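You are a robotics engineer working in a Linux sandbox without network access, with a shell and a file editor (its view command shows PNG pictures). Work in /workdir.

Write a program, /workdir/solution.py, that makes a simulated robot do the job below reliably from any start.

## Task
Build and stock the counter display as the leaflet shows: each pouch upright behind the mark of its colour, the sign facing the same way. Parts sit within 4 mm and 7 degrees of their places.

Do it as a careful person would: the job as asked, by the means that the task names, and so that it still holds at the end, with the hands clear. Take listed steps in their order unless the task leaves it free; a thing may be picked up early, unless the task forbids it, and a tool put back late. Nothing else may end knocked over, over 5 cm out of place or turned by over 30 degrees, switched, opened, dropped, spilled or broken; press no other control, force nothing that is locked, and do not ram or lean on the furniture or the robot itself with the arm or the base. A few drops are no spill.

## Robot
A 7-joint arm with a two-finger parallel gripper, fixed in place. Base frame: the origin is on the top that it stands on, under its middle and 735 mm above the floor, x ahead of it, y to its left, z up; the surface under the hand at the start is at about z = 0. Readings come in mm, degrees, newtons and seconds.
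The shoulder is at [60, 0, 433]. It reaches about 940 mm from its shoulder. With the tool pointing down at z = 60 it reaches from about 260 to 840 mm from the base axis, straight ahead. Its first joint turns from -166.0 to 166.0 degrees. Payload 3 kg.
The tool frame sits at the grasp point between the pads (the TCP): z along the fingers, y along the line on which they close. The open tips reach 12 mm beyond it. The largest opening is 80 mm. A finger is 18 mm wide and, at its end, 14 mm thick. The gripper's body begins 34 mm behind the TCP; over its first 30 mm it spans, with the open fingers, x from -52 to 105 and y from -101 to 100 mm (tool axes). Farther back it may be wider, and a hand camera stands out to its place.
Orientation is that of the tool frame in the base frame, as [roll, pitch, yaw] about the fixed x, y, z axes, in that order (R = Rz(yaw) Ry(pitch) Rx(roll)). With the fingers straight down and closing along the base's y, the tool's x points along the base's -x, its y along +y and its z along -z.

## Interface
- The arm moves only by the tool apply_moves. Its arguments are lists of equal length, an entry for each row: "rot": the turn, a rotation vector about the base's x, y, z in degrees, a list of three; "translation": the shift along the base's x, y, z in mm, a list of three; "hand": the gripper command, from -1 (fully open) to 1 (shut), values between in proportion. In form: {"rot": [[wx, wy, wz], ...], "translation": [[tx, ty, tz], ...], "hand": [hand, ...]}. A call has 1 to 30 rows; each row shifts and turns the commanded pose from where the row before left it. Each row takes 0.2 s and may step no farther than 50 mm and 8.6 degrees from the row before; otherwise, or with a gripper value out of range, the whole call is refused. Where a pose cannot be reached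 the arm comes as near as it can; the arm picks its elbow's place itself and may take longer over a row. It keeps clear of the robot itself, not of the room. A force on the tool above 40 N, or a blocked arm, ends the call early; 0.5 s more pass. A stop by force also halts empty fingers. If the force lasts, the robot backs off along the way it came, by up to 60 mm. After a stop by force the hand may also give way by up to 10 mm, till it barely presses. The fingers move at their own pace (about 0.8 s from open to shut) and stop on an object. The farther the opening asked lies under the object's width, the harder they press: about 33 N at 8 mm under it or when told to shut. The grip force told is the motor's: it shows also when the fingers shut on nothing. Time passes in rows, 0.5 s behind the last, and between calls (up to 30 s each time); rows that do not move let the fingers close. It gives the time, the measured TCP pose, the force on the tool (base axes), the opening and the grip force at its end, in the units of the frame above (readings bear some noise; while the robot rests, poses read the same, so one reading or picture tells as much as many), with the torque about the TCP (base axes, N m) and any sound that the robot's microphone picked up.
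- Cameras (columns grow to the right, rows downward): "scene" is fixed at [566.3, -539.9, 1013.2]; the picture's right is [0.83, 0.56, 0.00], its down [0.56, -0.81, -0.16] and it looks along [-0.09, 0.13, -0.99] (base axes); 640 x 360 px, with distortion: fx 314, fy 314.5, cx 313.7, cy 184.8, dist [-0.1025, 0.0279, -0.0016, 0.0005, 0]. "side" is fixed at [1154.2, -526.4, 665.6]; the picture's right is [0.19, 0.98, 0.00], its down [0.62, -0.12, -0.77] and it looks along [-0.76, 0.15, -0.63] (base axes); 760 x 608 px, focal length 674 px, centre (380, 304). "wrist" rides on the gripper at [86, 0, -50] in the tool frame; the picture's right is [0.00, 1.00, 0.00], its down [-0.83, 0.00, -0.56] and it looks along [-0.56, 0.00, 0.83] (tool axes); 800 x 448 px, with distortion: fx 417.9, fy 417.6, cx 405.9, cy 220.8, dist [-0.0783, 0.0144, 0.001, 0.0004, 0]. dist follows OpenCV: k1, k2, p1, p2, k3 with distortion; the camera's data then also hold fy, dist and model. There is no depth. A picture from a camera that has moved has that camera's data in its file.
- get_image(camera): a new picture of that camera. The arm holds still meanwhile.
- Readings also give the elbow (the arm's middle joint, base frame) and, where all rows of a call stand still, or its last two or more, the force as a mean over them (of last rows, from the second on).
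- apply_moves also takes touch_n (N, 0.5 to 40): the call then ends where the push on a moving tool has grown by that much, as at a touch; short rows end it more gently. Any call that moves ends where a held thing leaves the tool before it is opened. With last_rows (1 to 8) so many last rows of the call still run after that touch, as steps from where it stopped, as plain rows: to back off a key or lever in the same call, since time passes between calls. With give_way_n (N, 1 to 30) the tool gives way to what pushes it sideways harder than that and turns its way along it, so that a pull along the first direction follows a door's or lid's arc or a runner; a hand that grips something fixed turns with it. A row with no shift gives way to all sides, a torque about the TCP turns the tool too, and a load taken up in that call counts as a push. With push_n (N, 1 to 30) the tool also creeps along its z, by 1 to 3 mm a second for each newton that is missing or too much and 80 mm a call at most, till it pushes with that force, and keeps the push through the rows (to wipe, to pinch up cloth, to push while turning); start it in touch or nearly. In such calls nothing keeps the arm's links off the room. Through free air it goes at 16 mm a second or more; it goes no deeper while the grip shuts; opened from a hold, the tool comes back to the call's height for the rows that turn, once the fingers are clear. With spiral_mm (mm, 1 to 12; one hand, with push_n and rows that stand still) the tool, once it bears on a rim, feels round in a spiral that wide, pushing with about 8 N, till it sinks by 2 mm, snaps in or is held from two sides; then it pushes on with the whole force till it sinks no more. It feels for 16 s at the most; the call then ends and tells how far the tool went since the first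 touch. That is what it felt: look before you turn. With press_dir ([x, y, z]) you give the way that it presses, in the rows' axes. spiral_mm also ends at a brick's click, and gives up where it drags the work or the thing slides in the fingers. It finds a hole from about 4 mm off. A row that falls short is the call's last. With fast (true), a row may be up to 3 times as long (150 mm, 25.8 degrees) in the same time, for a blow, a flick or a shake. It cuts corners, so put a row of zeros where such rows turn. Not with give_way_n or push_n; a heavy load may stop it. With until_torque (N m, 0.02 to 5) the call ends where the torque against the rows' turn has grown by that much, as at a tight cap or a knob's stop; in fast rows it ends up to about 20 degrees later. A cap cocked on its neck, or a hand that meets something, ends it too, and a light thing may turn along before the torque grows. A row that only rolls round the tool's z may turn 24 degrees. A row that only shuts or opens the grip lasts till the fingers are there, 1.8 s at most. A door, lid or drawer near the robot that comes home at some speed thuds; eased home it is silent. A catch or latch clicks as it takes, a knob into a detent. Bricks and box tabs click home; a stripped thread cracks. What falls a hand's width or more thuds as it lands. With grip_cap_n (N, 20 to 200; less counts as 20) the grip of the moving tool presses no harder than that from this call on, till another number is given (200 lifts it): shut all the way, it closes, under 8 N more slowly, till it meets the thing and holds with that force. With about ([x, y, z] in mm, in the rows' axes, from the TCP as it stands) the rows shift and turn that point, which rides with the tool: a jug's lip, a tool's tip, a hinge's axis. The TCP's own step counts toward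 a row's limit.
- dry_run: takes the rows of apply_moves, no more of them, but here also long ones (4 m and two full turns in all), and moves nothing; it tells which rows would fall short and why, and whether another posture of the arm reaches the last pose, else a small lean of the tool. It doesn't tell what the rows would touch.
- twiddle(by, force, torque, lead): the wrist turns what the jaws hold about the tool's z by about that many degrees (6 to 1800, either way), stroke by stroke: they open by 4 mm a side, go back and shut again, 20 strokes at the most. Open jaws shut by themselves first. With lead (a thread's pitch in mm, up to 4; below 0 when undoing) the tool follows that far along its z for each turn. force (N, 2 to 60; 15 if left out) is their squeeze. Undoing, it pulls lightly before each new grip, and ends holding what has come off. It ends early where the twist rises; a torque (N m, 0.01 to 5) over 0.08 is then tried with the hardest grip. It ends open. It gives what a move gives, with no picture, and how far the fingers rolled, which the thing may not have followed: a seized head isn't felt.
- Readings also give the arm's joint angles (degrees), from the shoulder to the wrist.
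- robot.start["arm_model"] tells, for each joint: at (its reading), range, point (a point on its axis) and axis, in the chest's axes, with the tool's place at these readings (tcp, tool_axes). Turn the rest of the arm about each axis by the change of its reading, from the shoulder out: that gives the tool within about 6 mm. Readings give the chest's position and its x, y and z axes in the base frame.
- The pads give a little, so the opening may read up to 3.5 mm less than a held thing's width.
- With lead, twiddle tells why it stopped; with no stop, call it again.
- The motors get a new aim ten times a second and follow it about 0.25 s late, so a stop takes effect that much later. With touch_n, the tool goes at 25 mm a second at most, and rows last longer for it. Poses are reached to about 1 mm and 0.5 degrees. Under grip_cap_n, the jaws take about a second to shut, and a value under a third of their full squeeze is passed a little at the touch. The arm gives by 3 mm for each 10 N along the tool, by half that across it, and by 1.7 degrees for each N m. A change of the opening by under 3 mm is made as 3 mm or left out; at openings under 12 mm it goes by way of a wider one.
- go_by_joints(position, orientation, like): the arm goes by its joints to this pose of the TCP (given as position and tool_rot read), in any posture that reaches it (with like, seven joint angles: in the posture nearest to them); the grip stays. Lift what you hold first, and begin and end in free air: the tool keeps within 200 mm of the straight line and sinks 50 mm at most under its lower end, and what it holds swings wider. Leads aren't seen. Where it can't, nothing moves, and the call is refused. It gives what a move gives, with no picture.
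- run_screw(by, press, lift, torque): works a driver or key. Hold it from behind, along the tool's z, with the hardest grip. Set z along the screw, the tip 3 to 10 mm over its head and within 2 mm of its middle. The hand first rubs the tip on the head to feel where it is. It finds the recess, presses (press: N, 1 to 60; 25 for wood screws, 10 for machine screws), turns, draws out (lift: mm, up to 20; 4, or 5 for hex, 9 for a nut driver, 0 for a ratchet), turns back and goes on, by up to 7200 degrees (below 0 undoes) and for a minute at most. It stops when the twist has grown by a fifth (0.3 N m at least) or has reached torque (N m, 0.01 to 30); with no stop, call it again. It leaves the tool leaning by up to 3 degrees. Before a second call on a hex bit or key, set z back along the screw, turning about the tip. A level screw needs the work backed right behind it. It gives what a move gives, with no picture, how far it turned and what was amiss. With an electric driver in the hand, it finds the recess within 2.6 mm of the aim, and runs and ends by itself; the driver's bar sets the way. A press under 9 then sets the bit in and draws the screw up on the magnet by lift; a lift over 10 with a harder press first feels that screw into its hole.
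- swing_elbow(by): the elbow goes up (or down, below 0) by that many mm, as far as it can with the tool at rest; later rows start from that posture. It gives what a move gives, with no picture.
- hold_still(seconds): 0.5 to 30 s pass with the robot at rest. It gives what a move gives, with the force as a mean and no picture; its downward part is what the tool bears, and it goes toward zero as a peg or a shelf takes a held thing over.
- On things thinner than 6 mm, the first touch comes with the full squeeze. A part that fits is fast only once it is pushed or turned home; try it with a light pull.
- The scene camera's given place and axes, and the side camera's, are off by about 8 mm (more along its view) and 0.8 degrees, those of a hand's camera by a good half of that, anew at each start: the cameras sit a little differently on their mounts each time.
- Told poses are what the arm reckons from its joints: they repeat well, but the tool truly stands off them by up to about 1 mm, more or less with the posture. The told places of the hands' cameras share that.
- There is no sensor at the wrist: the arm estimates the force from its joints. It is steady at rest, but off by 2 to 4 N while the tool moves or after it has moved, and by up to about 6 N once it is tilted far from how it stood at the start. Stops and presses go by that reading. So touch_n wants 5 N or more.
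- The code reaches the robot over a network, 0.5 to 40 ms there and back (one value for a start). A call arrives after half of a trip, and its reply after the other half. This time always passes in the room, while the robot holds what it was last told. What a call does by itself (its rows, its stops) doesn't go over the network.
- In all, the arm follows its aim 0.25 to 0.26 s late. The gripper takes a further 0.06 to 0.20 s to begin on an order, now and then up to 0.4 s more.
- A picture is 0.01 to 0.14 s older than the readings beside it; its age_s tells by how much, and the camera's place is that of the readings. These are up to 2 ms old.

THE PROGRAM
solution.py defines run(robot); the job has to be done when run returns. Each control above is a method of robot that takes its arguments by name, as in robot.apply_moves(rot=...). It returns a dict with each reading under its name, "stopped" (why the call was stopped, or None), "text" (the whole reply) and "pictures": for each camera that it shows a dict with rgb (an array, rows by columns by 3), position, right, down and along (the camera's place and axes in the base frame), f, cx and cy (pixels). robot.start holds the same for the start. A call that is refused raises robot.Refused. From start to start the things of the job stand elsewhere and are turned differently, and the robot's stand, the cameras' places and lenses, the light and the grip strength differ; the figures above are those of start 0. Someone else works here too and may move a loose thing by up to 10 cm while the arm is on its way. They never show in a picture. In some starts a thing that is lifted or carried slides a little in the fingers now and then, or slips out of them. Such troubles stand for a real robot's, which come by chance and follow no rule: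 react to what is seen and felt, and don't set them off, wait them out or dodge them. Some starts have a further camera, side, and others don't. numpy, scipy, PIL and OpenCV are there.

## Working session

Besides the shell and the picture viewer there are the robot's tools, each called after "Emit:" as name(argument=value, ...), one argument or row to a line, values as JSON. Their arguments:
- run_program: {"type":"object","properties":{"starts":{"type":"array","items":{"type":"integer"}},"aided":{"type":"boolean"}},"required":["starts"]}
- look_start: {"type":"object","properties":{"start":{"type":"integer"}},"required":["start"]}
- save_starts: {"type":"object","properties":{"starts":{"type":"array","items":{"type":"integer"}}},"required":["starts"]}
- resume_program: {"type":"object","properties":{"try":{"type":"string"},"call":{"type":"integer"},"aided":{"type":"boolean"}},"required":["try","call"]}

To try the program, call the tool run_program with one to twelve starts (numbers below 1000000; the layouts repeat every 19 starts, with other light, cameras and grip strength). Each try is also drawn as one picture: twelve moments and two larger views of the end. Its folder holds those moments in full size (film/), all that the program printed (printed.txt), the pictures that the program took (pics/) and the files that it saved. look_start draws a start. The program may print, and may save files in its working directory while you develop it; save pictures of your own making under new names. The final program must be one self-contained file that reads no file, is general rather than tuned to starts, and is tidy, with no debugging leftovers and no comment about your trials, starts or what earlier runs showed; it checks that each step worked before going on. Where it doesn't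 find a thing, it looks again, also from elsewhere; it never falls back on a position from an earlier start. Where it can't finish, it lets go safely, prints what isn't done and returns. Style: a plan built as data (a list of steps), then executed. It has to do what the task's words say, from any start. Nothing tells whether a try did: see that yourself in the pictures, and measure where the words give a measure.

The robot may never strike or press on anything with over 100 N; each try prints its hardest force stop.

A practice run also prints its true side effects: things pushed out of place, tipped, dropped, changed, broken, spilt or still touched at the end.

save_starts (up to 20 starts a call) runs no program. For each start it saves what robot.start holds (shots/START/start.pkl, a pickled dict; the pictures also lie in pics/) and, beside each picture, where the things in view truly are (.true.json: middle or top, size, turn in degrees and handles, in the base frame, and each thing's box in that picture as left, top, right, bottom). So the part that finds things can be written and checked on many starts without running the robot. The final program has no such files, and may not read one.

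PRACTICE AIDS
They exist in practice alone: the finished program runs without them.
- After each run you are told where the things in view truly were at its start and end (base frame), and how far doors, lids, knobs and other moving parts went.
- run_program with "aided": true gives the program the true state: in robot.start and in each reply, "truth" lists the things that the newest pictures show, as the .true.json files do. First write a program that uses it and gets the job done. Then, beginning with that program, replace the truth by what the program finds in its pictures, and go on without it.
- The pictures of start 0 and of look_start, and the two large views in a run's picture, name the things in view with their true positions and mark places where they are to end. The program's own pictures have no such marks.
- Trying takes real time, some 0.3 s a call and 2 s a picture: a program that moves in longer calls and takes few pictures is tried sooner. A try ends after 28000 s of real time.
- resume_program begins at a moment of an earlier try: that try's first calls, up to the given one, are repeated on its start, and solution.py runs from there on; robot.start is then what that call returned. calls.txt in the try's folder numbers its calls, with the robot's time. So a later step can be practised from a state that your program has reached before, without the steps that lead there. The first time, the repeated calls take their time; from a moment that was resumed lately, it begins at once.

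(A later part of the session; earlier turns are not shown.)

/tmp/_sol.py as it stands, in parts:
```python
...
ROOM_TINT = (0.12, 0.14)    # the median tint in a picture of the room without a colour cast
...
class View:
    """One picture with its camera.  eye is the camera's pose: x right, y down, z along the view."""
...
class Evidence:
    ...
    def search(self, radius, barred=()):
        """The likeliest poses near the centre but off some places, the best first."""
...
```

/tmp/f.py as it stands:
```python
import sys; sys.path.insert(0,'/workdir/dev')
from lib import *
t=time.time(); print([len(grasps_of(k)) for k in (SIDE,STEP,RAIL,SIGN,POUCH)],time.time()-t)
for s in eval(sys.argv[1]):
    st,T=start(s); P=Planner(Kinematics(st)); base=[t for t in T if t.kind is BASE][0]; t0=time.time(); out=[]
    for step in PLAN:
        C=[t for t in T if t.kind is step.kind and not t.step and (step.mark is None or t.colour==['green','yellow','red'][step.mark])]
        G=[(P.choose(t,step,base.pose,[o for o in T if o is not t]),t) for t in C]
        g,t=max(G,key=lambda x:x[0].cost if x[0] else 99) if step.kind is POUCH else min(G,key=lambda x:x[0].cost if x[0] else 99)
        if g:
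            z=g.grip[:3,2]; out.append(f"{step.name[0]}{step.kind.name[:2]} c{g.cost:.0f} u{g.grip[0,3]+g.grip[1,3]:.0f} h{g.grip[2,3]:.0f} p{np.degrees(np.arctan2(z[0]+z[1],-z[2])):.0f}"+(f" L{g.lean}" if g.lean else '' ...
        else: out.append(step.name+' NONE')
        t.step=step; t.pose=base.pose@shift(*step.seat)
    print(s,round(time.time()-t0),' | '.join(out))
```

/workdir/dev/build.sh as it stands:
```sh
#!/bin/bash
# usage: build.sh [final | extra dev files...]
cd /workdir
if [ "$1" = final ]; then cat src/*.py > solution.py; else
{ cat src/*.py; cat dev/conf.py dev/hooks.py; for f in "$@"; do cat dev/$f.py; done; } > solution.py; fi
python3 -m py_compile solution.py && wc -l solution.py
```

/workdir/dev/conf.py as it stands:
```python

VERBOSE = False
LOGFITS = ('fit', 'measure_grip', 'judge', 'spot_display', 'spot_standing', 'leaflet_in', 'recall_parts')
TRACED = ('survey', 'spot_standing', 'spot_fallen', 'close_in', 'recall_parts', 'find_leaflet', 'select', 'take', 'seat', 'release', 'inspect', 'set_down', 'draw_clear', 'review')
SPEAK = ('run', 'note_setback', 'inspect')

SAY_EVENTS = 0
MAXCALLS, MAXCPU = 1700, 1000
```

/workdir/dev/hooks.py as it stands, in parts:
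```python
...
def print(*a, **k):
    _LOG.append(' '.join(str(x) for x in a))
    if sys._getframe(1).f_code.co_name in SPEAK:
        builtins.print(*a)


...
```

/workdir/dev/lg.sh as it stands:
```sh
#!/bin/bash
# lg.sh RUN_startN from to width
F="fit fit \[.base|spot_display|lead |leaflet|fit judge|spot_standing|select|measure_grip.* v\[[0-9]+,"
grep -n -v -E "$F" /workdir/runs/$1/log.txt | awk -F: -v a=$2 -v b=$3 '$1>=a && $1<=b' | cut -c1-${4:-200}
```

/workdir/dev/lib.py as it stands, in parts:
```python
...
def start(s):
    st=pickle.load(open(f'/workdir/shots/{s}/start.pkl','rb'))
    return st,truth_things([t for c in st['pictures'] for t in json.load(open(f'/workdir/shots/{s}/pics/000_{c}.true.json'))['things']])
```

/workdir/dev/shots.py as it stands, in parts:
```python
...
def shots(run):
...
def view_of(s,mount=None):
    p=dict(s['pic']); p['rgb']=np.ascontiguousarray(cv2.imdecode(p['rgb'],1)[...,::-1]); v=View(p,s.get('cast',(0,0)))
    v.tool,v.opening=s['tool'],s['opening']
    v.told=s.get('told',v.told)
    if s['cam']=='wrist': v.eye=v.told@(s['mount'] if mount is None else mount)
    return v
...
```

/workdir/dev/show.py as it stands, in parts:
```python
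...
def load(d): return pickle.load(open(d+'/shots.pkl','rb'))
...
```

```bash
cd /workdir; cat > dev/quality.py <<'E'
import sys,os,re; sys.path.insert(0,'/workdir/dev')
from shots import *
def q(rgb):
    g=rgb.astype(np.float32).mean(2)
    hp=cv2.filter2D(g,-1,np.array([[1,-2,1],[-2,4,-2],[1,-2,1]],np.float32))/6
    noise=1.48*np.median(np.abs(hp))
    def grad(s):
        b=cv2.GaussianBlur(g,(0,0),s); return np.hypot(cv2.Sobel(b,-1,1,0),cv2.Sobel(b,-1,0,1))
    a,b=grad(.7),grad(2.5); m=b>np.percentile(b,99)
    return np.median(g),noise,np.median(a[m]/b[m]),(rgb.max(2)>250).mean()
if __name__=='__main__':
    rows=[]
    for st in sorted(map(int,os.listdir('/workdir/shots'))):
        s=pickle.load(open(f'/workdir/shots/{st}/start.pkl','rb')); w=s['pictures']['wrist']; v=View(w); c=View(s['pictures']['scene'])
        rows.append([st,st%19,*q(v.rgb),*(np.median(v.tint,(0,1))-ROOM_TINT),w['f'],v.size[0],*q(c.rgb)[:3],*(np.median(c.tint,(0,1))-ROOM_TINT)])
    rows=np.array(rows); names='st lay lum noise sharp sat c0 c1 f w slum snoise ssharp sc0 sc1'.split()
    for i,n in enumerate(names[2:],2):
        o=np.argsort(rows[:,i]); print(n,'median %.2f'%np.median(rows[:,i]),'| low',[(int(rows[k,0]),round(float(rows[k,i]),2)) for k in o[:5]],'| high',[(int(rows[k,0]),round(float(rows[k,i]),2)) for k in o[-5:]])
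    import re
    done={}
    for d in sorted(glob.glob('/workdir/runs/0[3-4]*_start*/shots.pkl')):
        m=re.search(r'(\d+)_start(\d+)',d); done[int(m[2])]=d
    rows=[]
    for st,d in done.items():
        s=pickle.load(open(d,'rb'))[1]; rows.append([st,*q(view_of(s).rgb)])
    rows=np.array(rows)
    for i,n in enumerate(names[2:6],1):
        o=np.argsort(rows[:,i]); print('run',n,'median %.2f'%np.median(rows[:,i]),'| low',[(int(rows[k,0]),round(float(rows[k,i]),2)) for k in o[:5]],'| high',[(int(rows[k,0]),round(float(rows[k,i]),2)) for k in o[-5:]])
E
python3 dev/quality.py
```

```text
lum median 104.67 | low [(316, 71.33), (0, 77.33), (15, 77.33), (300, 78.33), (214, 83.0)] | high [(337, 128.67), (324, 131.33), (371, 132.0), (200, 138.33), (323, 141.33)]
noise median 0.58 | low [(209, 0.33), (201, 0.33), (302, 0.33), (308, 0.33), (346, 0.33)] | high [(217, 1.07), (305, 1.15), (373, 1.15), (348, 1.15), (350, 1.23)]
sharp median 2.03 | low [(302, 1.75), (339, 1.77), (358, 1.79), (377, 1.79), (11, 1.8)] | high [(335, 2.28), (212, 2.34), (361, 2.37), (364, 2.37), (200, 2.4)]
sat median 0.00 | low [(0, 0.0), (2, 0.0), (3, 0.0), (4, 0.0), (6, 0.0)] | high [(369, 0.01), (318, 0.01), (144, 0.01), (324, 0.02), (341, 0.07)]
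c0 median 0.01 | low [(144, -0.17), (344, -0.08), (350, -0.07), (343, -0.07), (375, -0.05)] | high [(309, 0.09), (310, 0.1), (334, 0.1), (208, 0.1), (338, 0.11)]
c1 median 0.02 | low [(144, -0.12), (350, -0.09), (17, -0.08), (4, -0.07), (376, -0.07)] | high [(326, 0.1), (331, 0.1), (310, 0.13), (203, 0.13), (208, 0.13)]
f median 417.90 | low [(0, 417.9), (1, 417.9), (2, 417.9), (3, 417.9), (4, 417.9)] | high [(375, 417.9), (376, 417.9), (377, 417.9), (378, 417.9), (379, 417.9)]
w median 800.00 | low [(0, 800.0), (1, 800.0), (2, 800.0), (3, 800.0), (4, 800.0)] | high [(375, 800.0), (376, 800.0), (377, 800.0), (378, 800.0), (379, 800.0)]
slum median 109.00 | low [(2, 78.0), (316, 78.33), (0, 79.0), (212, 80.33), (300, 80.67)] | high [(200, 137.33), (324, 138.0), (341, 148.67), (346, 149.0), (323, 162.33)]
snoise median 0.74 | low [(348, 0.41), (300, 0.41), (352, 0.41), (320, 0.41), (327, 0.41)] | high [(326, 1.15), (6, 1.15), (342, 1.23), (5, 1.32), (346, 1.4)]
ssharp median 1.88 | low [(379, 1.51), (208, 1.59), (1, 1.63), (210, 1.64), (329, 1.66)] | high [(204, 2.08), (346, 2.11), (213, 2.12), (17, 2.13), (362, 2.17)]
sc0 median -0.00 | low [(343, -0.14), (210, -0.1), (323, -0.08), (201, -0.08), (369, -0.06)] | high [(372, 0.06), (200, 0.06), (378, 0.07), (329, 0.1), (204, 0.1)]
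sc1 median -0.01 | low [(343, -0.11), (355, -0.1), (348, -0.09), (210, -0.08), (323, -0.08)] | high [(213, 0.06), (310, 0.06), (372, 0.07), (203, 0.08), (342, 0.09)]
run lum median 104.67 | low [(117, 75.0), (129, 77.33), (105, 78.0), (0, 78.0), (15, 84.33)] | high [(108, 125.33), (116, 127.33), (11, 128.33), (123, 131.67), (107, 136.33)]
run noise median 0.49 | low [(10, 0.41), (122, 0.41), (129, 0.41), (5, 0.49), (116, 0.49)] | high [(4, 0.82), (32, 0.82), (131, 0.9), (144, 0.9), (117, 0.99)]
run sharp median 2.03 | low [(163, 1.61), (120, 1.75), (127, 1.78), (37, 1.79), (122, 1.81)] | high [(131, 2.2), (123, 2.22), (117, 2.22), (1, 2.23), (107, 2.25)]
run sat median 0.00 | low [(15, 0.0), (3, 0.0), (8, 0.0), (0, 0.0), (4, 0.0)] | high [(7, 0.0), (107, 0.01), (131, 0.01), (144, 0.01), (119, 0.03)]
```

```bash
cd /workdir; dev/build.sh; awk 'length>120' src/*.py
```

```text
2406 solution.py
```

Emit:
run_program(
  starts=[163,341,350,316],
)

```text
start 163: the program ran to its end; ended at 1175 s after 691 calls; force stops 0; side effects: none; picture: runs/049_start163/film.png
truly, at the start (base frame, mm): display base middle [325.0, -247.0, 12.0], turned -168.0 degrees; display side middle [205.0, -642.0, 90.0], turned 87.0 degrees; display side middle [209.0, -552.0, 90.0], turned 87.0 degrees; blue step block middle [400.0, 9.0, 37.0], turned 91.0 degrees; pink rail middle [420.0, -602.0, 24.0], turned 87.0 degrees; pink rail middle [380.0, -600.0, 24.0], turned 87.0 degrees; pink rail middle [340.0, -598.0, 24.0], turned 87.0 degrees; yellow sign board middle [300.0, -597.0, 40.0], turned 87.0 degrees; chilli pouch middle [338.0, -72.0, 52.0], turned 91.0 degrees; lime pouch middle [337.0, 8.0, 52.0], turned 91.0 degrees; cheese pouch middle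 [336.0, 88.0, 52.0], turned 91.0 degrees; cheese pouch middle [259.0, -73.0, 52.0], turned 91.0 degrees; chilli pouch middle [257.0, 7.0, 52.0], turned 91.0 degrees; lime pouch middle [256.0, 87.0, 52.0], turned 91.0 degrees; counter display leaflet middle [-8.0, -353.0, 133.0], turned 84.0 degrees; display parts tray middle [295.0, -596.0, 13.0], turned 87.0 degrees
truly, at the end (base frame, mm): display base middle [325.0, -247.0, 12.0], turned -168.0 degrees; display side middle [418.0, -227.0, 94.0], turned -168.0 degrees; display side middle [232.0, -267.0, 94.0], turned -168.0 degrees; blue step block middle [327.0, -255.0, 47.0], turned -168.0 degrees; pink rail middle [317.0, -208.0, 48.0], turned -168.0 degrees; pink rail middle [329.0, -270.0, 123.0], turned -168.0 degrees; pink rail middle [324.0, -239.0, 88.0], turned 12.0 degrees; yellow sign board middle [333.0, -286.0, 176.0], turned -168.0 degrees; chilli pouch middle [261.0, -236.0, 70.0], turned -168.0 degrees; lime pouch middle [378.0, -211.0, 70.0], turned 12.0 degrees; cheese pouch middle [319.0, -223.0, 70.0], turned 12.0 degrees; cheese pouch middle [327.0, -254.0, 110.0], turned 12.0 degrees; chilli pouch middle [270.0, -267.0, 110.0], turned 12.0 degrees; lime pouch middle [384.0, -243.0, 110.0], turned 12.0 degrees; pouch tray middle [292.0, 8.0, 13.0], turned 91.0 degrees
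The display is done.
   base [ 325.2 -247. ] -167.9 marks ('green', 'yellow', 'red')
END calls 691 pics 143 time 1174.9 cpu 215

start 341: the program ran to its end; ended at 1121 s after 699 calls; force stops 0; side effects: none; picture: runs/049_start341/film.png
truly, at the start (base frame, mm): display base middle [379.0, -338.0, 12.0], turned 74.0 degrees; display side middle [45.0, -264.0, 90.0], turned 4.0 degrees; display side middle [134.0, -258.0, 90.0], turned 4.0 degrees; blue step block middle [717.0, -494.0, 37.0], turned 6.0 degrees; pink rail middle [110.0, -473.0, 24.0], turned 4.0 degrees; pink rail middle [107.0, -433.0, 24.0], turned 4.0 degrees; pink rail middle [104.0, -393.0, 24.0], turned 4.0 degrees; yellow sign board middle [101.0, -353.0, 40.0], turned 4.0 degrees; chilli pouch middle [631.0, -439.0, 52.0], turned 6.0 degrees; lime pouch middle [711.0, -431.0, 52.0], turned 6.0 degrees; cheese pouch middle [790.0, -423.0, 52.0], turned 6.0 degrees; cheese pouch middle [623.0, -359.0, 52.0], turned 6.0 degrees; chilli pouch middle [703.0, -351.0, 52.0], turned 6.0 degrees; lime pouch middle [783.0, -344.0, 52.0], turned 6.0 degrees; counter display leaflet middle [510.0, -56.0, 133.0], turned -4.0 degrees
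truly, at the end (base frame, mm): display base middle [379.0, -338.0, 12.0], turned 73.0 degrees; display side middle [406.0, -247.0, 94.0], turned 73.0 degrees; display side middle [352.0, -429.0, 94.0], turned 73.0 degrees; blue step block middle [372.0, -336.0, 47.0], turned 73.0 degrees; pink rail middle [418.0, -349.0, 48.0], turned 74.0 degrees; pink rail middle [387.0, -340.0, 88.0], turned -107.0 degrees; pink rail middle [356.0, -332.0, 123.0], turned 74.0 degrees; yellow sign board middle [341.0, -327.0, 176.0], turned 74.0 degrees; chilli pouch middle [388.0, -280.0, 110.0], turned 73.0 degrees; lime pouch middle [385.0, -400.0, 70.0], turned 73.0 degrees; cheese pouch middle [371.0, -335.0, 110.0], turned 73.0 degrees; cheese pouch middle [401.0, -345.0, 70.0], turned 73.0 degrees; chilli pouch middle [419.0, -288.0, 70.0], turned 73.0 degrees; lime pouch middle [354.0, -393.0, 110.0], turned -107.0 degrees; counter display leaflet middle [510.0, -56.0, 133.0], turned -4.0 degrees; pouch tray middle [706.0, -386.0, 13.0], turned 6.0 degrees
The display is done.
   base [ 378.8 -337.8] 73.0 marks ('green', 'yellow', 'red')
END calls 699 pics 142 time 1121.3 cpu 179

start 350: the program ran to its end; ended at 1112 s after 685 calls; force stops 0; side effects: none; picture: runs/049_start350/film.png
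truly, at the start (base frame, mm): display base middle [435.0, -295.0, 12.0], turned 0.0 degrees; display side middle [111.0, -221.0, 90.0], turned -1.0 degrees; display side middle [201.0, -222.0, 90.0], turned -1.0 degrees; blue step block middle [703.0, -400.0, 37.0], turned -2.0 degrees; pink rail middle [158.0, -434.0, 24.0], turned -1.0 degrees; pink rail middle [158.0, -394.0, 24.0], turned -1.0 degrees; pink rail middle [159.0, -354.0, 24.0], turned -1.0 degrees; yellow sign board middle [159.0, -314.0, 40.0], turned -1.0 degrees; chilli pouch middle [625.0, -334.0, 52.0], turned -2.0 degrees; lime pouch middle [705.0, -337.0, 52.0], turned -2.0 degrees; cheese pouch middle [785.0, -339.0, 52.0], turned -2.0 degrees; cheese pouch middle [628.0, -254.0, 52.0], turned -2.0 degrees; chilli pouch middle [708.0, -257.0, 52.0], turned -2.0 degrees; lime pouch middle [800.0, -259.0, 52.0], turned -1.0 degrees; display parts tray middle [159.0, -309.0, 13.0], turned -1.0 degrees
truly, at the end (base frame, mm): display base middle [435.0, -294.0, 12.0], turned 0.0 degrees; display side middle [530.0, -294.0, 94.0], turned 0.0 degrees; display side middle [340.0, -294.0, 94.0], turned 0.0 degrees; blue step block middle [434.0, -286.0, 47.0], turned 0.0 degrees; pink rail middle [435.0, -334.0, 48.0], turned 180.0 degrees; pink rail middle [435.0, -301.0, 88.0], turned 0.0 degrees; pink rail middle [436.0, -270.0, 123.0], turned 0.0 degrees; yellow sign board middle [435.0, -254.0, 176.0], turned 0.0 degrees; chilli pouch middle [495.0, -319.0, 70.0], turned 0.0 degrees; lime pouch middle [377.0, -319.0, 70.0], turned 0.0 degrees; cheese pouch middle [437.0, -320.0, 70.0], turned 0.0 degrees; cheese pouch middle [436.0, -285.0, 110.0], turned -180.0 degrees; chilli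 pouch middle [494.0, -286.0, 110.0], turned 0.0 degrees; lime pouch middle [377.0, -286.0, 110.0], turned 0.0 degrees; counter display leaflet middle [454.0, 12.0, 133.0], turned 13.0 degrees; pouch tray middle [706.0, -292.0, 13.0], turned -2.0 degrees
The display is done.
   base [ 434.6 -293.9] 0.4 marks ('green', 'yellow', 'red')
END calls 685 pics 137 time 1112.4 cpu 161

start 316: the program ran to its end; ended at 1434 s after 822 calls; force stops 0; side effects: none; picture: runs/049_start316/film.png
truly, at the start (base frame, mm): display base middle [454.0, -369.0, 12.0], turned 78.0 degrees; display side middle [70.0, -253.0, 90.0], turned -1.0 degrees; display side middle [160.0, -254.0, 90.0], turned -1.0 degrees; blue step block middle [709.0, -436.0, 37.0], turned 6.0 degrees; pink rail middle [118.0, -467.0, 24.0], turned -1.0 degrees; pink rail middle [119.0, -427.0, 24.0], turned -1.0 degrees; pink rail middle [119.0, -387.0, 24.0], turned -1.0 degrees; yellow sign board middle [119.0, -347.0, 40.0], turned -1.0 degrees; chilli pouch middle [623.0, -381.0, 52.0], turned 6.0 degrees; lime pouch middle [702.0, -373.0, 52.0], turned 6.0 degrees; cheese pouch middle [782.0, -366.0, 52.0], turned 6.0 degrees; cheese pouch middle [615.0, -302.0, 52.0], turned 6.0 degrees; chilli pouch middle [694.0, -294.0, 52.0], turned 6.0 degrees; lime pouch middle [774.0, -286.0, 52.0], turned 6.0 degrees; counter display leaflet middle [447.0, -59.0, 133.0], turned -1.0 degrees
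truly, at the end (base frame, mm): display base middle [453.0, -369.0, 12.0], turned 79.0 degrees; display side middle [472.0, -275.0, 94.0], turned 79.0 degrees; display side middle [435.0, -462.0, 94.0], turned 79.0 degrees; blue step block middle [446.0, -367.0, 47.0], turned 79.0 degrees; pink rail middle [493.0, -377.0, 48.0], turned -101.0 degrees; pink rail middle [461.0, -370.0, 88.0], turned 79.0 degrees; pink rail middle [429.0, -365.0, 123.0], turned 79.0 degrees; yellow sign board middle [414.0, -361.0, 176.0], turned 79.0 degrees; chilli pouch middle [457.0, -310.0, 110.0], turned 78.0 degrees; lime pouch middle [433.0, -426.0, 110.0], turned 78.0 degrees; cheese pouch middle [447.0, -368.0, 110.0], turned -102.0 degrees; cheese pouch middle [477.0, -374.0, 70.0], turned 78.0 degrees; chilli pouch middle [488.0, -316.0, 70.0], turned 78.0 degrees; lime pouch middle [465.0, -431.0, 70.0], turned 78.0 degrees; counter display leaflet middle [447.0, -59.0, 133.0], turned -1.0 degrees; pouch tray middle [698.0, -329.0, 13.0], turned 6.0 degrees
Setback: the step block is not in the hand as it was
Setback: the step block is not in the hand as it was
The display is done.
   base [ 453.1 -369.4] 78.0 marks ('green', 'yellow', 'red')
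END calls 822 pics 175 time 1433.7 cpu 315
```

```bash
cd /workdir; cat dev/chk.py; ls runs/049_start316 | head -20; grep -n "Setback" runs/049_start316/log.txt; dev/lg.sh 049_start316 1 2 >/dev/null; awk '/step block/{f=1} f' runs/049_start316/log.txt | head -70 | cut -c1-200
```

```text
"""usage: chk.py  (reads lines: name bx by yaw  then x y z triples)"""
import sys, numpy as np
S=[('side',-95.2,0,94),('side',95.2,0,94),('step',0,8,47),('rail',0,-40,48),('rail',0,-8,88),('rail',0,24,123),('sign',0,40,176)]
S+=[('pouch',x,8.3,110) for x in(-59.1,0,59.1)]+[('pouch',x,-24.3,70) for x in(-59.1,0,59.1)]
for line in sys.stdin:
    w=line.replace(',',' ').split()
    if not w: continue
    v=np.array(w[1:],float); b=v[:2]; a=np.radians(v[2]); R=np.array([[np.cos(a),np.sin(a)],[-np.sin(a),np.cos(a)]])
    out=[]
    for p in v[3:].reshape(-1,3):
        q=np.r_[R@(p[:2]-b),p[2]]
        s=min(S,key=lambda s:np.linalg.norm(q-s[1:])); d=q-s[1:]
        out.append(f'{s[0]} {d[0]:.1f},{d[1]:.1f}'+(f',z{d[2]:.0f}' if abs(d[2])>1 else ''))
    print(w[0],' | '.join(out))
calls.txt
film
film.png
log.txt
pics
printed.txt
shots.pkl
solution.py
150:Setback: the step block is not in the hand as it was
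181:Setback: the step block is not in the hand as it was
    missing {'side card': 2, 'step block blue': 1, 'rail pink': 3, 'pouch yellow': 2, 'pouch green': 2, 'pouch red': 2, 'sign yellow': 1} cpu 0.0 []
    lead [ 754.29 -342.61   48.46] of [(0.89, 792, -348), (0.81, 717, -353), (0.81, 787, -268), (0.8, 137, -443), (0.69, 137, -403)]
[42] t=66.3 spot_standing
    fit spot_standing ['pouch'] v[9, 10, 11] d=[-0.33  0.68  1.09  0.12 -0.01 -0.06] s=0.76 n=99 ends=0.83 w=3
    fit spot_standing ['pouch'] v[9, 10, 11] d=[ 0.29  0.03 -0.01  0.    0.   -0.01] s=0.21 n=11 ends=0.32 w=0
    fit spot_standing ['pouch'] v[9, 10, 11] d=[ 0.16  0.08  0.14 -0.1   0.06 -0.01] s=0.64 n=98 ends=0.82 w=3
    fit spot_standing ['pouch'] v[9, 10, 11] d=[-0.01  0.25  0.   -0.01  0.    0.  ] s=0.07 n=24 ends=0.00 w=0
    fit spot_standing ['pouch'] v[9, 10, 11] d=[ 0.02 -0.05 -0.07  0.1   0.03 -0.08] s=0.71 n=98 ends=0.67 w=3
    fit spot_standing ['pouch'] v[9, 10, 11] d=[ 0.    0.01 -0.   -0.    0.   -0.  ] s=0.00 n=16 ends=0.00 w=0
    fit spot_standing ['pouch'] v[9, 10, 11] d=[-0.02  0.01 -0.25 -0.03  0.01 -0.02] s=0.64 n=97 ends=0.69 w=3
    fit spot_standing ['pouch'] v[9, 10, 11] d=[ 0.37 -0.79  0.04  0.02  0.   -0.06] s=0.19 n=21 ends=0.22 w=0
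    fit spot_standing ['pouch'] v[9, 10, 11] d=[ 0.   -0.09 -0.26  0.06 -0.04  0.03] s=0.70 n=95 ends=0.45 w=3
    fit spot_standing ['pouch'] v[9, 10, 11] d=[ 0.05 -0.49 -0.03  0.01  0.    0.01] s=0.51 n=16 ends=0.87 w=1
    fit spot_standing ['pouch'] v[9, 10, 11] d=[-0.03  0.03  0.17 -0.03 -0.02 -0.06] s=0.62 n=98 ends=0.51 w=3
    fit spot_standing ['pouch'] v[9, 10, 11] d=[-0.08 -0.   -0.01 -0.   -0.    0.01] s=0.12 n=16 ends=0.05 w=0
    fit spot_standing ['step block'] v[9, 10, 11] d=[ 0.01  0.04 -0.09 -0.06  0.01 -0.  ] s=0.97 n=704 ends=0.97 w=3
    fit spot_standing ['step block'] v[9, 10, 11] d=[-0.05 -0.1   0.15  0.04  0.01  0.02] s=0.56 n=506 ends=0.61 w=3
    missing {'side card': 2, 'rail pink': 3, 'sign yellow': 1} cpu 14.7 []
    lead [ 133.79 -416.61   23.9 ] of [(0.81, 137, -443), (0.7, 137, -403), (0.6, 142, -368), (0.35, 781, -367), (0.35, 695, -294)]
[54] t=101.9 spot_standing
    fit spot_standing ['sign'] v[13, 14, 15] d=[ 0.02 -0.69 -0.54  0.66 -0.09 -0.05] s=0.69 n=592 ends=0.82 w=3
    fit spot_standing ['sign'] v[13, 14, 15] d=[-0.25 -0.27 -0.43 -0.03  0.4  -0.27] s=0.60 n=588 ends=0.58 w=2
    fit spot_standing ['rail'] v[13, 14, 15] d=[ 0.03 -0.03 -0.28  0.09  0.12  0.  ] s=0.76 n=526 ends=0.68 w=2
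    fit spot_standing ['rail'] v[13, 14, 15] d=[-0.01  0.04  0.27  0.09 -0.13 -0.01] s=0.73 n=513 ends=0.51 w=2
    fit spot_standing ['rail'] v[13, 14, 15] d=[ 0.1  -0.18  0.8   0.16  0.2   0.  ] s=0.74 n=446 ends=0.44 w=2
    fit spot_standing ['rail'] v[13, 14, 15] d=[ 0.06  0.18 -0.78  0.17 -0.19  0.  ] s=0.72 n=416 ends=0.30 w=2
    fit spot_standing ['rail'] v[13, 14, 15] d=[ 0.02 -0.06 -0.32  0.21  0.1  -0.  ] s=0.71 n=503 ends=0.53 w=2
    fit spot_standing ['rail'] v[13, 14, 15] d=[ 0.2   0.07  0.31  0.21 -0.11 -0.01] s=0.69 n=501 ends=0.39 w=2
    fit spot_standing ['side'] v[13, 14, 15] d=[ 0.16 -0.11  0.48  0.08  0.11 -0.  ] s=0.70 n=560 ends=0.81 w=3
    fit spot_standing ['side'] v[13, 14, 15] d=[-0.28 -0.26  0.02  0.07  0.1  -0.06] s=0.29 n=542 ends=0.29 w=3
    fit spot_standing ['side'] v[13, 14, 15] d=[ 0.19  0.03 -0.38 -0.02  0.13  0.  ] s=0.66 n=565 ends=0.73 w=3
    fit spot_standing ['side'] v[13, 14, 15] d=[-0.51 -0.24  0.73  0.11 -0.1  -0.17] s=0.35 n=633 ends=0.42 w=3
    missing {'side card': 2, 'rail pink': 2, 'sign yellow': 1} cpu 15.3 []
    lead [ 641.05 -316.49   42.91] of [(0.35, 781, -367), (0.35, 695, -294), (0.35, 701, -374), (0.35, 774, -287), (0.35, 616, -302)]
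[64] t=134.4 spot_standing
    missing {'side card': 2, 'rail pink': 2, 'sign yellow': 1} cpu 5.4 []
    lead [  76.58 -419.41   23.88] of [(0.8, 137, -443), (0.7, 142, -408), (0.59, 142, -368), (0.35, 781, -367), (0.35, 695, -294)]
[76] t=161.4 spot_standing
    fit spot_standing ['sign'] v[21, 22, 23] d=[ 0.12  0.28 -0.52 -0.31  0.19 -0.01] s=0.91 n=569 ends=0.88 w=3
    fit spot_standing ['sign'] v[21, 22, 23] d=[ 0.1  -0.28  0.51 -0.3  -0.15  0.04] s=0.83 n=550 ends=0.68 w=3
    fit spot_standing ['rail'] v[21, 22, 23] d=[ 0.05 -0.07 -0.23  0.22  0.16 -0.  ] s=0.87 n=604 ends=0.62 w=3
    fit spot_standing ['rail'] v[21, 22, 23] d=[ 0.04  0.07  0.2   0.17 -0.14 -0.04] s=0.84 n=591 ends=0.41 w=3
    fit spot_standing ['rail'] v[21, 22, 23] d=[ 0.19 -0.11  0.36  0.32  0.24  0.01] s=0.80 n=461 ends=0.70 w=3
    fit spot_standing ['rail'] v[21, 22, 23] d=[ 0.12  0.01 -0.2   0.28 -0.21  0.  ] s=0.88 n=440 ends=0.51 w=3
    fit spot_standing ['side'] v[21, 22, 23] d=[-0.03 -0.06  1.13  0.04 -0.02 -0.  ] s=0.80 n=481 ends=0.86 w=3
    fit spot_standing ['side'] v[21, 22, 23] d=[ 0.17 -0.17  0.49  0.04 -0.23  0.29] s=0.34 n=522 ends=0.40 w=3
    fit spot_standing ['side'] v[21, 22, 23] d=[-0.18  0.05  0.56 -0.02 -0.13  0.01] s=0.70 n=492 ends=0.78 w=2
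    fit spot_standing ['side'] v[21, 22, 23] d=[ 0.23 -0.18  0.23 -0.23 -0.08 -0.36] s=0.44 n=527 ends=0.41 w=3
    missing {'side card': 1, 'rail pink': 1} cpu 14.4 []
    lead [ 405.81 -372.81   16.02] of [(0.36, 142, -448), (0.35, 781, -367), (0.35, 695, -294), (0.35, 701, -374), (0.35, 774, -287)]
[86] t=194.5 spot_standing
    missing {'side card': 1, 'rail pink': 1} cpu 4.5 []
[86] t=194.5 spot_fallen
    missing {} cpu 50.2 []
[86] t=194.5 find_leaflet
    fit leaflet_in [] v[1, 2, 3, 4, 5, 6, 7, 9, 10, 11, 13, 14, 15, 17, 18, 19, 21, 22, 23, 25, 26, 27] d=[-5.46  7.34 -0.49  0.31  0.09  1.62] s=0.58 n=2482 ends=0.39 w=14
    leaflet [([440.0, -152.0], -2)] cpu 8.8
    missing {} cpu 132.8 []
[86] t=194.5 select left side
[86] t=194.5 select left side
    grasp [  0.  12. 109.] z [ 0.    0.37 -0.93] x [0.   0.93 0.37] lean [0. 0. 0.] cost 3.4 at [ 160.85 -251.33    4.52] seat [-95.2   0.   10. ] width 5.5 cpu 3.1
[86] t=194.5 take left side
    fit fit ['side'] v[28, 29] d=[-3.45  0.57  0.3   0.07  0.31  0.18] s=0.87 n=487 ends=0.84 w=2
    fit fit ['side'] v[30] d=[ 0.15  0.11  0.45  0.29  0.12 -0.07] s=0.96 n=122 ends=0.76 w=1
    EVENT held thing not in view 31
    fit measure_grip ['side'] v[31] d=[ 1.01  0.61  0.22  0.12 -0.31  0.26] s=0.95 n=68 ends=0.40 w=1
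[107] t=258.3 seat left side
    EVENT held thing not in view 32
    fit measure_grip ['side'] v[32] d=[ 0.54  0.45  0.12  0.12 -0.    0.41] s=0.83 n=63 ends=0.67 w=1
    fit fit ['base'] v[32] d=[-0.9  -1.17 -0.41 -0.03  0.26  0.04] s=0.99 n=346 ends=0.99 w=1
```

```bash
cd /workdir; head -8 runs/049_start316/log.txt | cut -c1-200; sed -n 132,215p runs/049_start316/log.txt | grep -v "EVENT held" | cut -c1-200; python3 dev/chk.py <<'E'
163 325.2 -247 -168 418 -227 94 232 -267 94 327 -255 47 317 -208 48 329 -270 123 324 -239 88 333 -286 176 261 -236 70 378 -211 70 319 -223 70 327 -254 110 270 -267 110 384 -243 110
341 379 -338 73.2 406 -247 94 352 -429 94 372 -336 47 418 -349 48 387 -340 88 356 -332 123 341 -327 176 388 -280 110 385 -400 70 371 -335 110 401 -345 70 419 -288 70 354 -393 110
350 435 -294 0.2 530 -294 94 340 -294 94 434 -286 47 435 -334 48 435 -301 88 436 -270 123 435 -254 176 495 -319 70 377 -319 70 437 -320 70 436 -285 110 494 -286 110 377 -286 110
316 453.3 -369 78.7 472 -275 94 435 -462 94 446 -367 47 493 -377 48 461 -370 88 429 -365 123 414 -361 176 457 -310 110 433 -426 110 447 -368 110 477 -374 70 488 -316 70 465 -431 70
E
```

```text
[0] t=0.0 survey
    lead [ 533.06 -357.74   11.98] of [(0.8, 577, -373), (0.78, 472, -353), (0.56, 482, -293), (0.55, 592, -318), (0.54, 567, -428)]
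    fit spot_display ['base'] v[1] d=[-0.51 -0.02 -2.65 -0.34  0.36  1.87] s=0.99 n=401 ends=0.99 w=1
    fit spot_display ['base'] v[1] d=[ 3.54  2.42 -1.98  0.3   0.04 -1.94] s=0.40 n=496 ends=0.42 w=1
    fit spot_display ['base'] v[1] d=[-2.24  1.35 -0.89  0.64  0.19  2.03] s=0.39 n=491 ends=0.35 w=1
    fit spot_display ['base'] v[1] d=[ 1.55  0.78 -2.47 -0.37  0.45 -2.13] s=0.53 n=381 ends=0.29 w=1
    mount [-2.36 -3.56 -4.57  0.26  0.32  0.36] quality 1.00 views 6 base [ 453.97 -369.5     0.01   -0.07    0.12   77.64]
[31] t=44.9 recall_parts
    fit fit ['step block'] v[50] d=[ 0.18  0.2   0.39 -0.13  0.31 -0.  ] s=0.75 n=138 ends=0.97 w=1
    fit measure_grip ['step block'] v[51] d=[ 0.1   0.62  0.5  -0.16  0.02  0.54] s=0.79 n=92 ends=0.91 w=1
[213] t=405.0 seat step block
    fit measure_grip ['step block'] v[52] d=[ 0.15  0.82  0.67 -0.16 -0.14  0.58] s=0.87 n=92 ends=0.83 w=1
    fit fit ['base'] v[52] d=[ 1.01 -1.29 -0.37 -0.1  -0.02  0.11] s=0.99 n=203 ends=0.98 w=1
    fit measure_grip ['step block'] v[53] d=[-0.08  0.84  0.72 -0.05  0.05  0.62] s=0.88 n=92 ends=0.86 w=1
    fit fit ['base'] v[53] d=[ 0.1   0.08 -0.36  0.    0.09 -0.01] s=0.96 n=278 ends=0.98 w=1
    fit measure_grip ['step block'] v[54] d=[ 0.04  0.86  0.53 -0.19 -0.12  0.55] s=0.85 n=90 ends=0.70 w=1
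    fit fit ['base'] v[54] d=[-0.92  0.13 -0.34 -0.02  0.01  0.05] s=0.86 n=154 ends=0.71 w=1
  [230] apply_moves t=441.1 p=[423.1, -402.0, 83.4] F=[1.6, -0.5, 0.3] o=5.8 j=[-43, 38, -6, 127, -17, 11, -109] stop=stopped in row 2: the force on the tool changed by as much a []
    fit measure_grip ['step block'] v[55] d=[ 0.  0. -0.  0.  0. -0.] s=0.00 n=0 ends=0.00 w=0
    fit measure_grip ['step block'] v[55] d=[ 0.  0.  0. -0.  0.  0.] s=0.00 n=0 ends=0.00 w=0
    fit measure_grip ['step block'] v[55] d=[ 0.  0.  0. -0.  0.  0.] s=0.00 n=0 ends=0.00 w=0
Setback: the step block is not in the hand as it was
    at setback: opening 5.8 tool [ 423.1 -401.9   83.4] call 232
[232] t=442.1 survey
    fit measure_grip ['step block'] v[56] d=[ 0.58  0.92  0.52 -0.18 -0.33  0.54] s=0.91 n=93 ends=0.91 w=1
    fit spot_display ['base'] v[56] d=[-2.63  0.45 -0.33 -0.04 -0.08  1.94] s=0.99 n=374 ends=0.97 w=1
    fit spot_display ['base'] v[56] d=[ -5.01 -23.69  -8.87  -1.32   0.2    0.87] s=0.46 n=206 ends=0.32 w=1
    fit spot_display ['base'] v[56] d=[-21.61   0.5    6.4   -0.29   0.39   3.06] s=0.41 n=221 ends=0.46 w=1
    fit spot_display ['base'] v[56] d=[ 0.36  0.28  1.8  -0.5  -0.04  1.11] s=0.40 n=194 ends=0.56 w=1
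    fit spot_display ['base'] v[56] d=[ 1.28  1.42 -0.07 -0.   -0.1  -0.15] s=1.00 n=389 ends=0.98 w=1
    fit measure_grip ['step block'] v[57] d=[ 0.55  0.95  0.55 -0.27 -0.28  0.45] s=0.89 n=92 ends=0.86 w=1
    fit measure_grip ['step block'] v[58] d=[ 0.01  0.55  0.62 -0.31  0.15  0.64] s=0.91 n=93 ends=0.86 w=1
    fit fit ['base'] v[57, 58] d=[-1.13  0.24 -0.18  0.08  0.23  0.16] s=0.76 n=677 ends=0.91 w=2
    missing {'step block blue': 1} cpu 4.0 []
[244] t=460.5 seat step block
    fit measure_grip ['step block'] v[59] d=[ 0.09  0.78  0.63 -0.22 -0.    0.54] s=0.87 n=92 ends=0.86 w=1
    fit fit ['base'] v[59] d=[ 0.58 -1.93 -0.48 -0.07 -0.01 -0.05] s=0.99 n=203 ends=0.98 w=1
    fit measure_grip ['step block'] v[60] d=[-0.11  0.78  0.78 -0.13  0.29  0.61] s=0.85 n=92 ends=0.80 w=1
    fit fit ['base'] v[60] d=[ 0.17  0.13 -0.39  0.    0.08  0.02] s=0.94 n=279 ends=0.98 w=1
    fit measure_grip ['step block'] v[61] d=[ 0.04  0.76  0.46 -0.27 -0.02  0.57] s=0.90 n=90 ends=0.82 w=1
    fit fit ['base'] v[61] d=[-0.86 -0.14 -0.08 -0.03  0.05 -0.01] s=0.89 n=153 ends=0.76 w=1
  [261] apply_moves t=494.8 p=[422.9, -401.7, 83.5] F=[2.7, -1.6, 0.6] o=5.8 j=[-43, 38, -5, 127, -17, 11, -109] stop=stopped in row 3: the force on the tool changed by as much a []
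    fit measure_grip ['step block'] v[62] d=[ 0.  0. -0. -0. -0. -0.] s=0.00 n=0 ends=0.00 w=0
    fit measure_grip ['step block'] v[62] d=[ 0. -0.  0. -0. -0. -0.] s=0.00 n=0 ends=0.00 w=0
    fit measure_grip ['step block'] v[62] d=[ 0. -0.  0. -0. -0. -0.] s=0.00 n=0 ends=0.00 w=0
Setback: the step block is not in the hand as it was
    at setback: opening 5.8 tool [ 422.9 -401.6   83.5] call 263
[263] t=495.8 survey
    fit measure_grip ['step block'] v[63] d=[ 0.49  1.02  0.39 -0.29 -0.45  0.43] s=0.88 n=92 ends=0.86 w=1
    fit spot_display ['base'] v[63] d=[-2.8   1.16  0.08 -0.03 -0.01  2.  ] s=0.99 n=376 ends=0.97 w=1
    fit spot_display ['base'] v[63] d=[ -6.72 -23.22 -11.33  -0.06  -0.38   0.84] s=0.51 n=205 ends=0.39 w=1
    fit spot_display ['base'] v[63] d=[  5.53 -11.48   0.33  -0.06  -0.11  -3.05] s=0.39 n=202 ends=0.45 w=1
    fit spot_display ['base'] v[63] d=[-7.43  8.79 12.15 -0.36  0.11 -3.28] s=0.40 n=218 ends=0.43 w=1
    fit spot_display ['base'] v[63] d=[ 1.17  2.14  0.06  0.04 -0.1  -0.06] s=1.00 n=387 ends=0.99 w=1
    fit measure_grip ['step block'] v[64] d=[ 0.42  0.9   0.49 -0.27 -0.26  0.45] s=0.91 n=92 ends=0.91 w=1
    fit measure_grip ['step block'] v[65] d=[ 0.6   0.67  0.44 -0.36 -0.34  0.48] s=0.88 n=92 ends=0.80 w=1
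    fit fit ['base'] v[64, 65] d=[-0.86  0.05 -0.3   0.13  0.22  0.1 ] s=0.76 n=657 ends=0.92 w=2
    missing {'step block blue': 1} cpu 4.6 []
[275] t=515.9 set_down step block
    fit measure_grip ['step block'] v[66] d=[-0.08  0.62  0.62 -0.31  0.1   0.62] s=0.88 n=92 ends=0.80 w=1
    fit measure_grip ['step block'] v[67] d=[ 0.81  0.9   0.69 -0.35 -0.38  0.38] s=0.78 n=92 ends=0.54 w=1
  [284] apply_moves t=536.6 p=[306.4, -326.1, 67.4] F=[0.7, -0.8, 0.8] o=5.8 j=[-37, 35, -18, 149, -31, -11, -112] stop=stopped in row 9: the force on the tool changed by as much a []
[285] t=537.3 release
    set down at [ 321.26 -288.88   30.9 ] tilt 0.0 cpu 8.7
[287] t=539.8 review
    fit fit ['base'] v[68, 69, 70] d=[-0.32 -1.8  -0.31  0.04  0.17 -0.05] s=0.96 n=862 ends=0.88 w=3
    fit fit ['base'] v[68] d=[ 0.23 -0.03 -0.25 -0.01  0.01 -0.03] s=0.98 n=322 ends=0.97 w=1
    fit fit ['base'] v[69] d=[-0.45 -0.09 -0.9   0.    0.01  0.03] s=0.98 n=262 ends=0.98 w=1
    fit fit ['base'] v[70] d=[ 0.13 -0.11  0.04  0.    0.04 -0.03] s=0.99 n=230 ends=0.98 w=1
    fit judge ['side'] v[68, 69, 70] d=[ 0.07 -0.08 -0.1  -0.02  0.14 -0.02] s=0.90 n=504 ends=0.92 w=3
    fit judge ['side'] v[68, 69, 70] d=[-0.11 -0.26 -0.34 -0.04  0.07  0.12] s=0.88 n=546 ends=0.90 w=3
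[297] t=556.5 select step block
    grasp [32.  16.  61.5] z [ 0.  0. -1.] x [-1.  0. -0.] lean [-0.  0.  0.] cost 1.9 at [ 321.26 -288.88    0.  ] seat [ 0.  8. 16.] width 5.5 cpu 0.8
[297] t=556.5 take step block
    fit fit ['step block'] v[71, 72, 73] d=[-0.1  -0.9   0.09  0.02  0.22 -0.64] s=0.88 n=922 ends=0.69 w=3
163 side 0.3,-0.3 | side 0.1,0.2 | step -0.1,0.2 | rail -0.1,0.1 | rail 1.1,-0.7 | rail -0.5,-0.1 | sign 0.5,-0.2 | pouch 1.4,0.2 | pouch -0.0,0.1 | pouch 1.1,-0.5 | pouch -0.3,-1.1 | pouch -0.9,-0.2 | pouch 0.8,0.0
341 side -0.3,0.5 | side 0.3,-0.5 | step -0.1,-0.7 | rail 0.7,-0.5 | rail 0.4,-0.2 | rail -0.9,-0.2 | sign -0.5,-0.4 | pouch -1.0,-0.2 | pouch 1.5,0.6 | pouch 0.6,0.2 | pouch -0.3,1.2 | pouch 0.3,0.5 | pouch -0.8,-0.3
350 side -0.2,-0.3 | side 0.2,0.3 | step -1.0,0.0 | rail -0.1,0.0 | rail -0.0,1.0 | rail 1.1,-0.0 | sign 0.1,-0.0 | pouch 0.8,-0.9 | pouch 1.0,-0.5 | pouch 1.9,-1.7 | pouch 1.0,0.7 | pouch -0.1,-0.5 | pouch 1.1,-0.1
316 side 0.6,0.1 | side 0.4,-0.3 | step 0.5,-0.4 | rail -0.1,-0.5 | rail 0.5,0.3 | rail -0.8,0.6 | sign 0.1,0.1 | pouch -0.5,-0.4 | pouch -0.8,0.4 | pouch -0.3,-1.9 | pouch -0.3,0.1 | pouch -0.3,0.7 | pouch 0.6,0.7
```

```bash
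cd /workdir; python3 dev/shots.py 049/316 2 1 1 54 55 13 14
```

```text
(no output)
```

View /tmp/v.png

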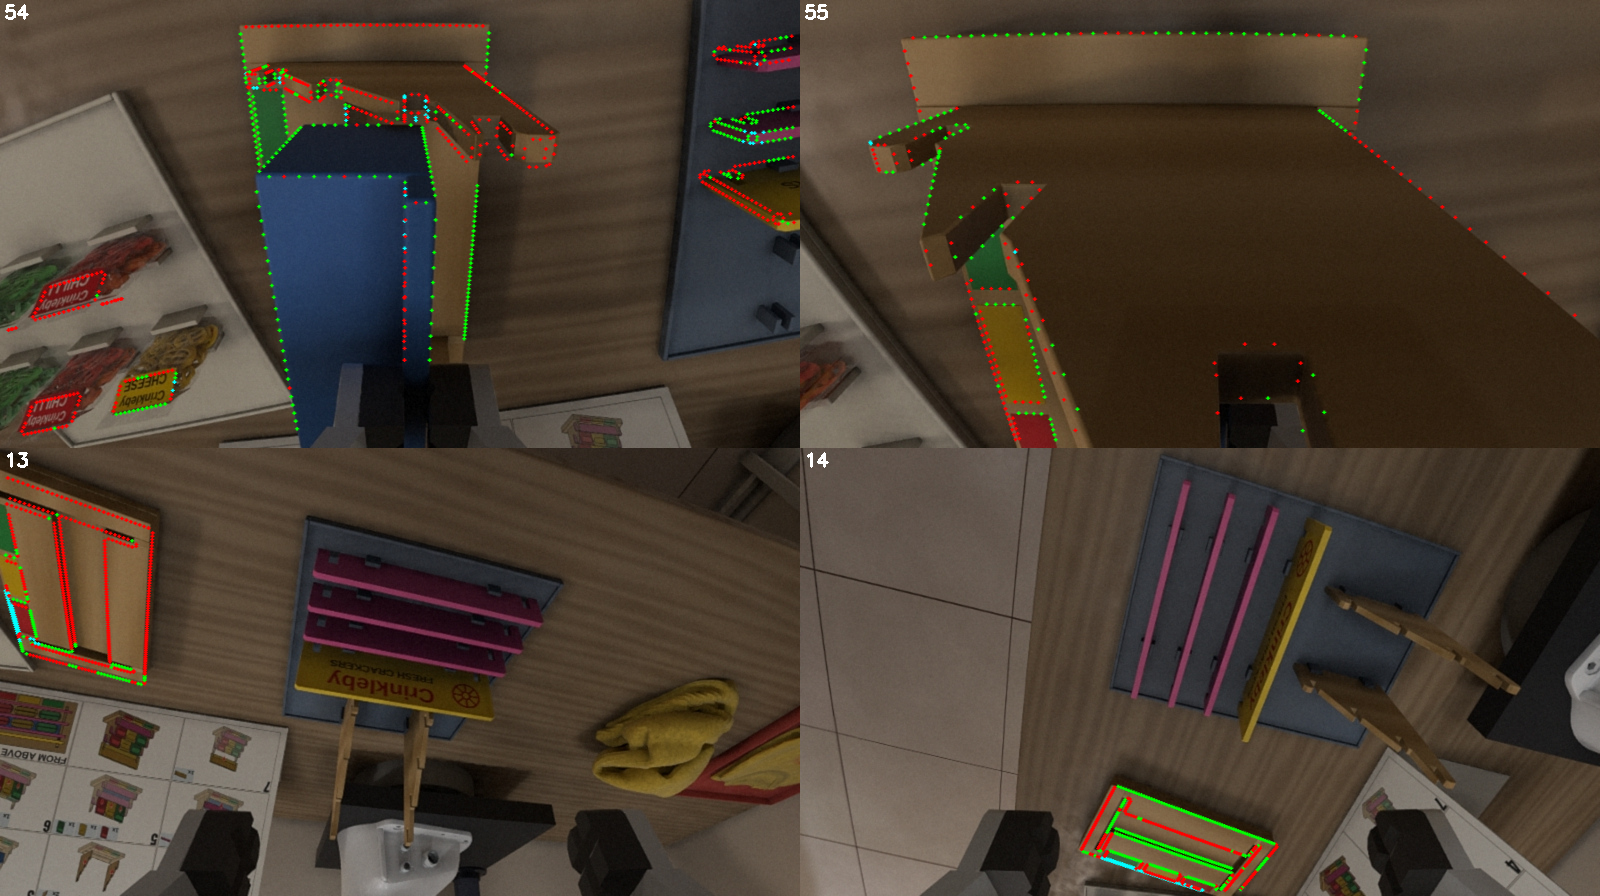

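```bash
cd /workdir; cat > /tmp/w.py <<'E'
import sys,re; sys.path.insert(0,'/workdir/dev')
from shots import *
import glob
rows=[]
for d in sorted(glob.glob('/workdir/runs/0[3-4]*_start*/log.txt')):
    L=open(d).read().split('\n'); sup=defaultdict(list); k=0
    first=[]
    for l in L:
        if 'select' in l: break
        m=re.search(r"fit spot_standing \['(\w+).*s=([\d.]+) n=(\d+) ends=([\d.]+)",l)
        if m:
            k+=1
            if k%2: first.append((m[1],float(m[2]),float(m[4])))
    r={n:np.median([s for a,s,e in first if a==n]) for n in ('rail','side','sign','step','pouch') if any(a==n for a,s,e in first)}
    print(d.split('/')[3],' '.join('%s %.2f'%x for x in r.items()),'rounds',sum('] t=' in l and 'spot_standing' in l for l in L[:next((i for i,l in enumerate(L) if 'select' in l),0)]))
E
python3 /tmp/w.py | sort -k3 -n | head -24
```

```text
034_start11  rounds 0
044_start163  rounds 0
040_start123 rail 0.74 side 0.88 sign 0.80 step 0.91 pouch 0.73 rounds 4
041_start122 rail 0.74 side 0.80 sign 0.84 step 0.78 pouch 0.61 rounds 9
049_start316 rail 0.76 side 0.70 sign 0.80 step 0.97 pouch 0.67 rounds 5
040_start120 rail 0.79 side 0.77 sign 0.84 step 0.77 pouch 0.61 rounds 4
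037_start101 rail 0.80 side 0.88 sign 0.89 step 0.88 pouch 0.70 rounds 4
038_start105 rail 0.80 side 0.87 sign 0.82 step 0.88 pouch 0.81 rounds 2
042_start129 rail 0.80 side 0.78 sign 0.88 step 0.94 pouch 0.56 rounds 3
042_start127 rail 0.81 side 0.72 sign 0.81 step 0.86 pouch 0.59 rounds 7
041_start126 rail 0.83 side 0.81 sign 0.86 step 0.89 pouch 0.63 rounds 2
038_start107 rail 0.86 side 0.90 sign 0.89 step 0.92 pouch 0.69 rounds 2
042_start144 rail 0.86 side 0.88 step 0.99 pouch 0.66 rounds 9
049_start163 rail 0.87 side 0.81 sign 0.96 step 0.94 pouch 0.59 rounds 3
037_start104 rail 0.90 side 0.85 sign 0.94 step 0.94 pouch 0.71 rounds 2
037_start103 rail 0.91 side 0.86 sign 0.93 step 0.89 pouch 0.67 rounds 2
039_start115 rail 0.91 side 0.84 sign 0.85 step 0.85 pouch 0.62 rounds 2
039_start116 rail 0.91 side 0.78 sign 0.81 step 0.82 pouch 0.62 rounds 8
040_start124 rail 0.91 side 0.85 sign 0.90 step 0.84 pouch 0.67 rounds 2
041_start121 rail 0.91 side 0.85 sign 0.94 step 0.89 pouch 0.68 rounds 2
037_start102 rail 0.92 side 0.86 sign 0.96 step 0.97 pouch 0.66 rounds 2
039_start118 rail 0.93 side 0.91 sign 0.93 step 0.90 pouch 0.67 rounds 3
044_start144 rail 0.93 side 0.89 sign 0.93 step 0.91 pouch 0.63 rounds 2
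038_start106 rail 0.94 side 0.89 sign 0.98 step 0.92 pouch 0.70 rounds 2
```

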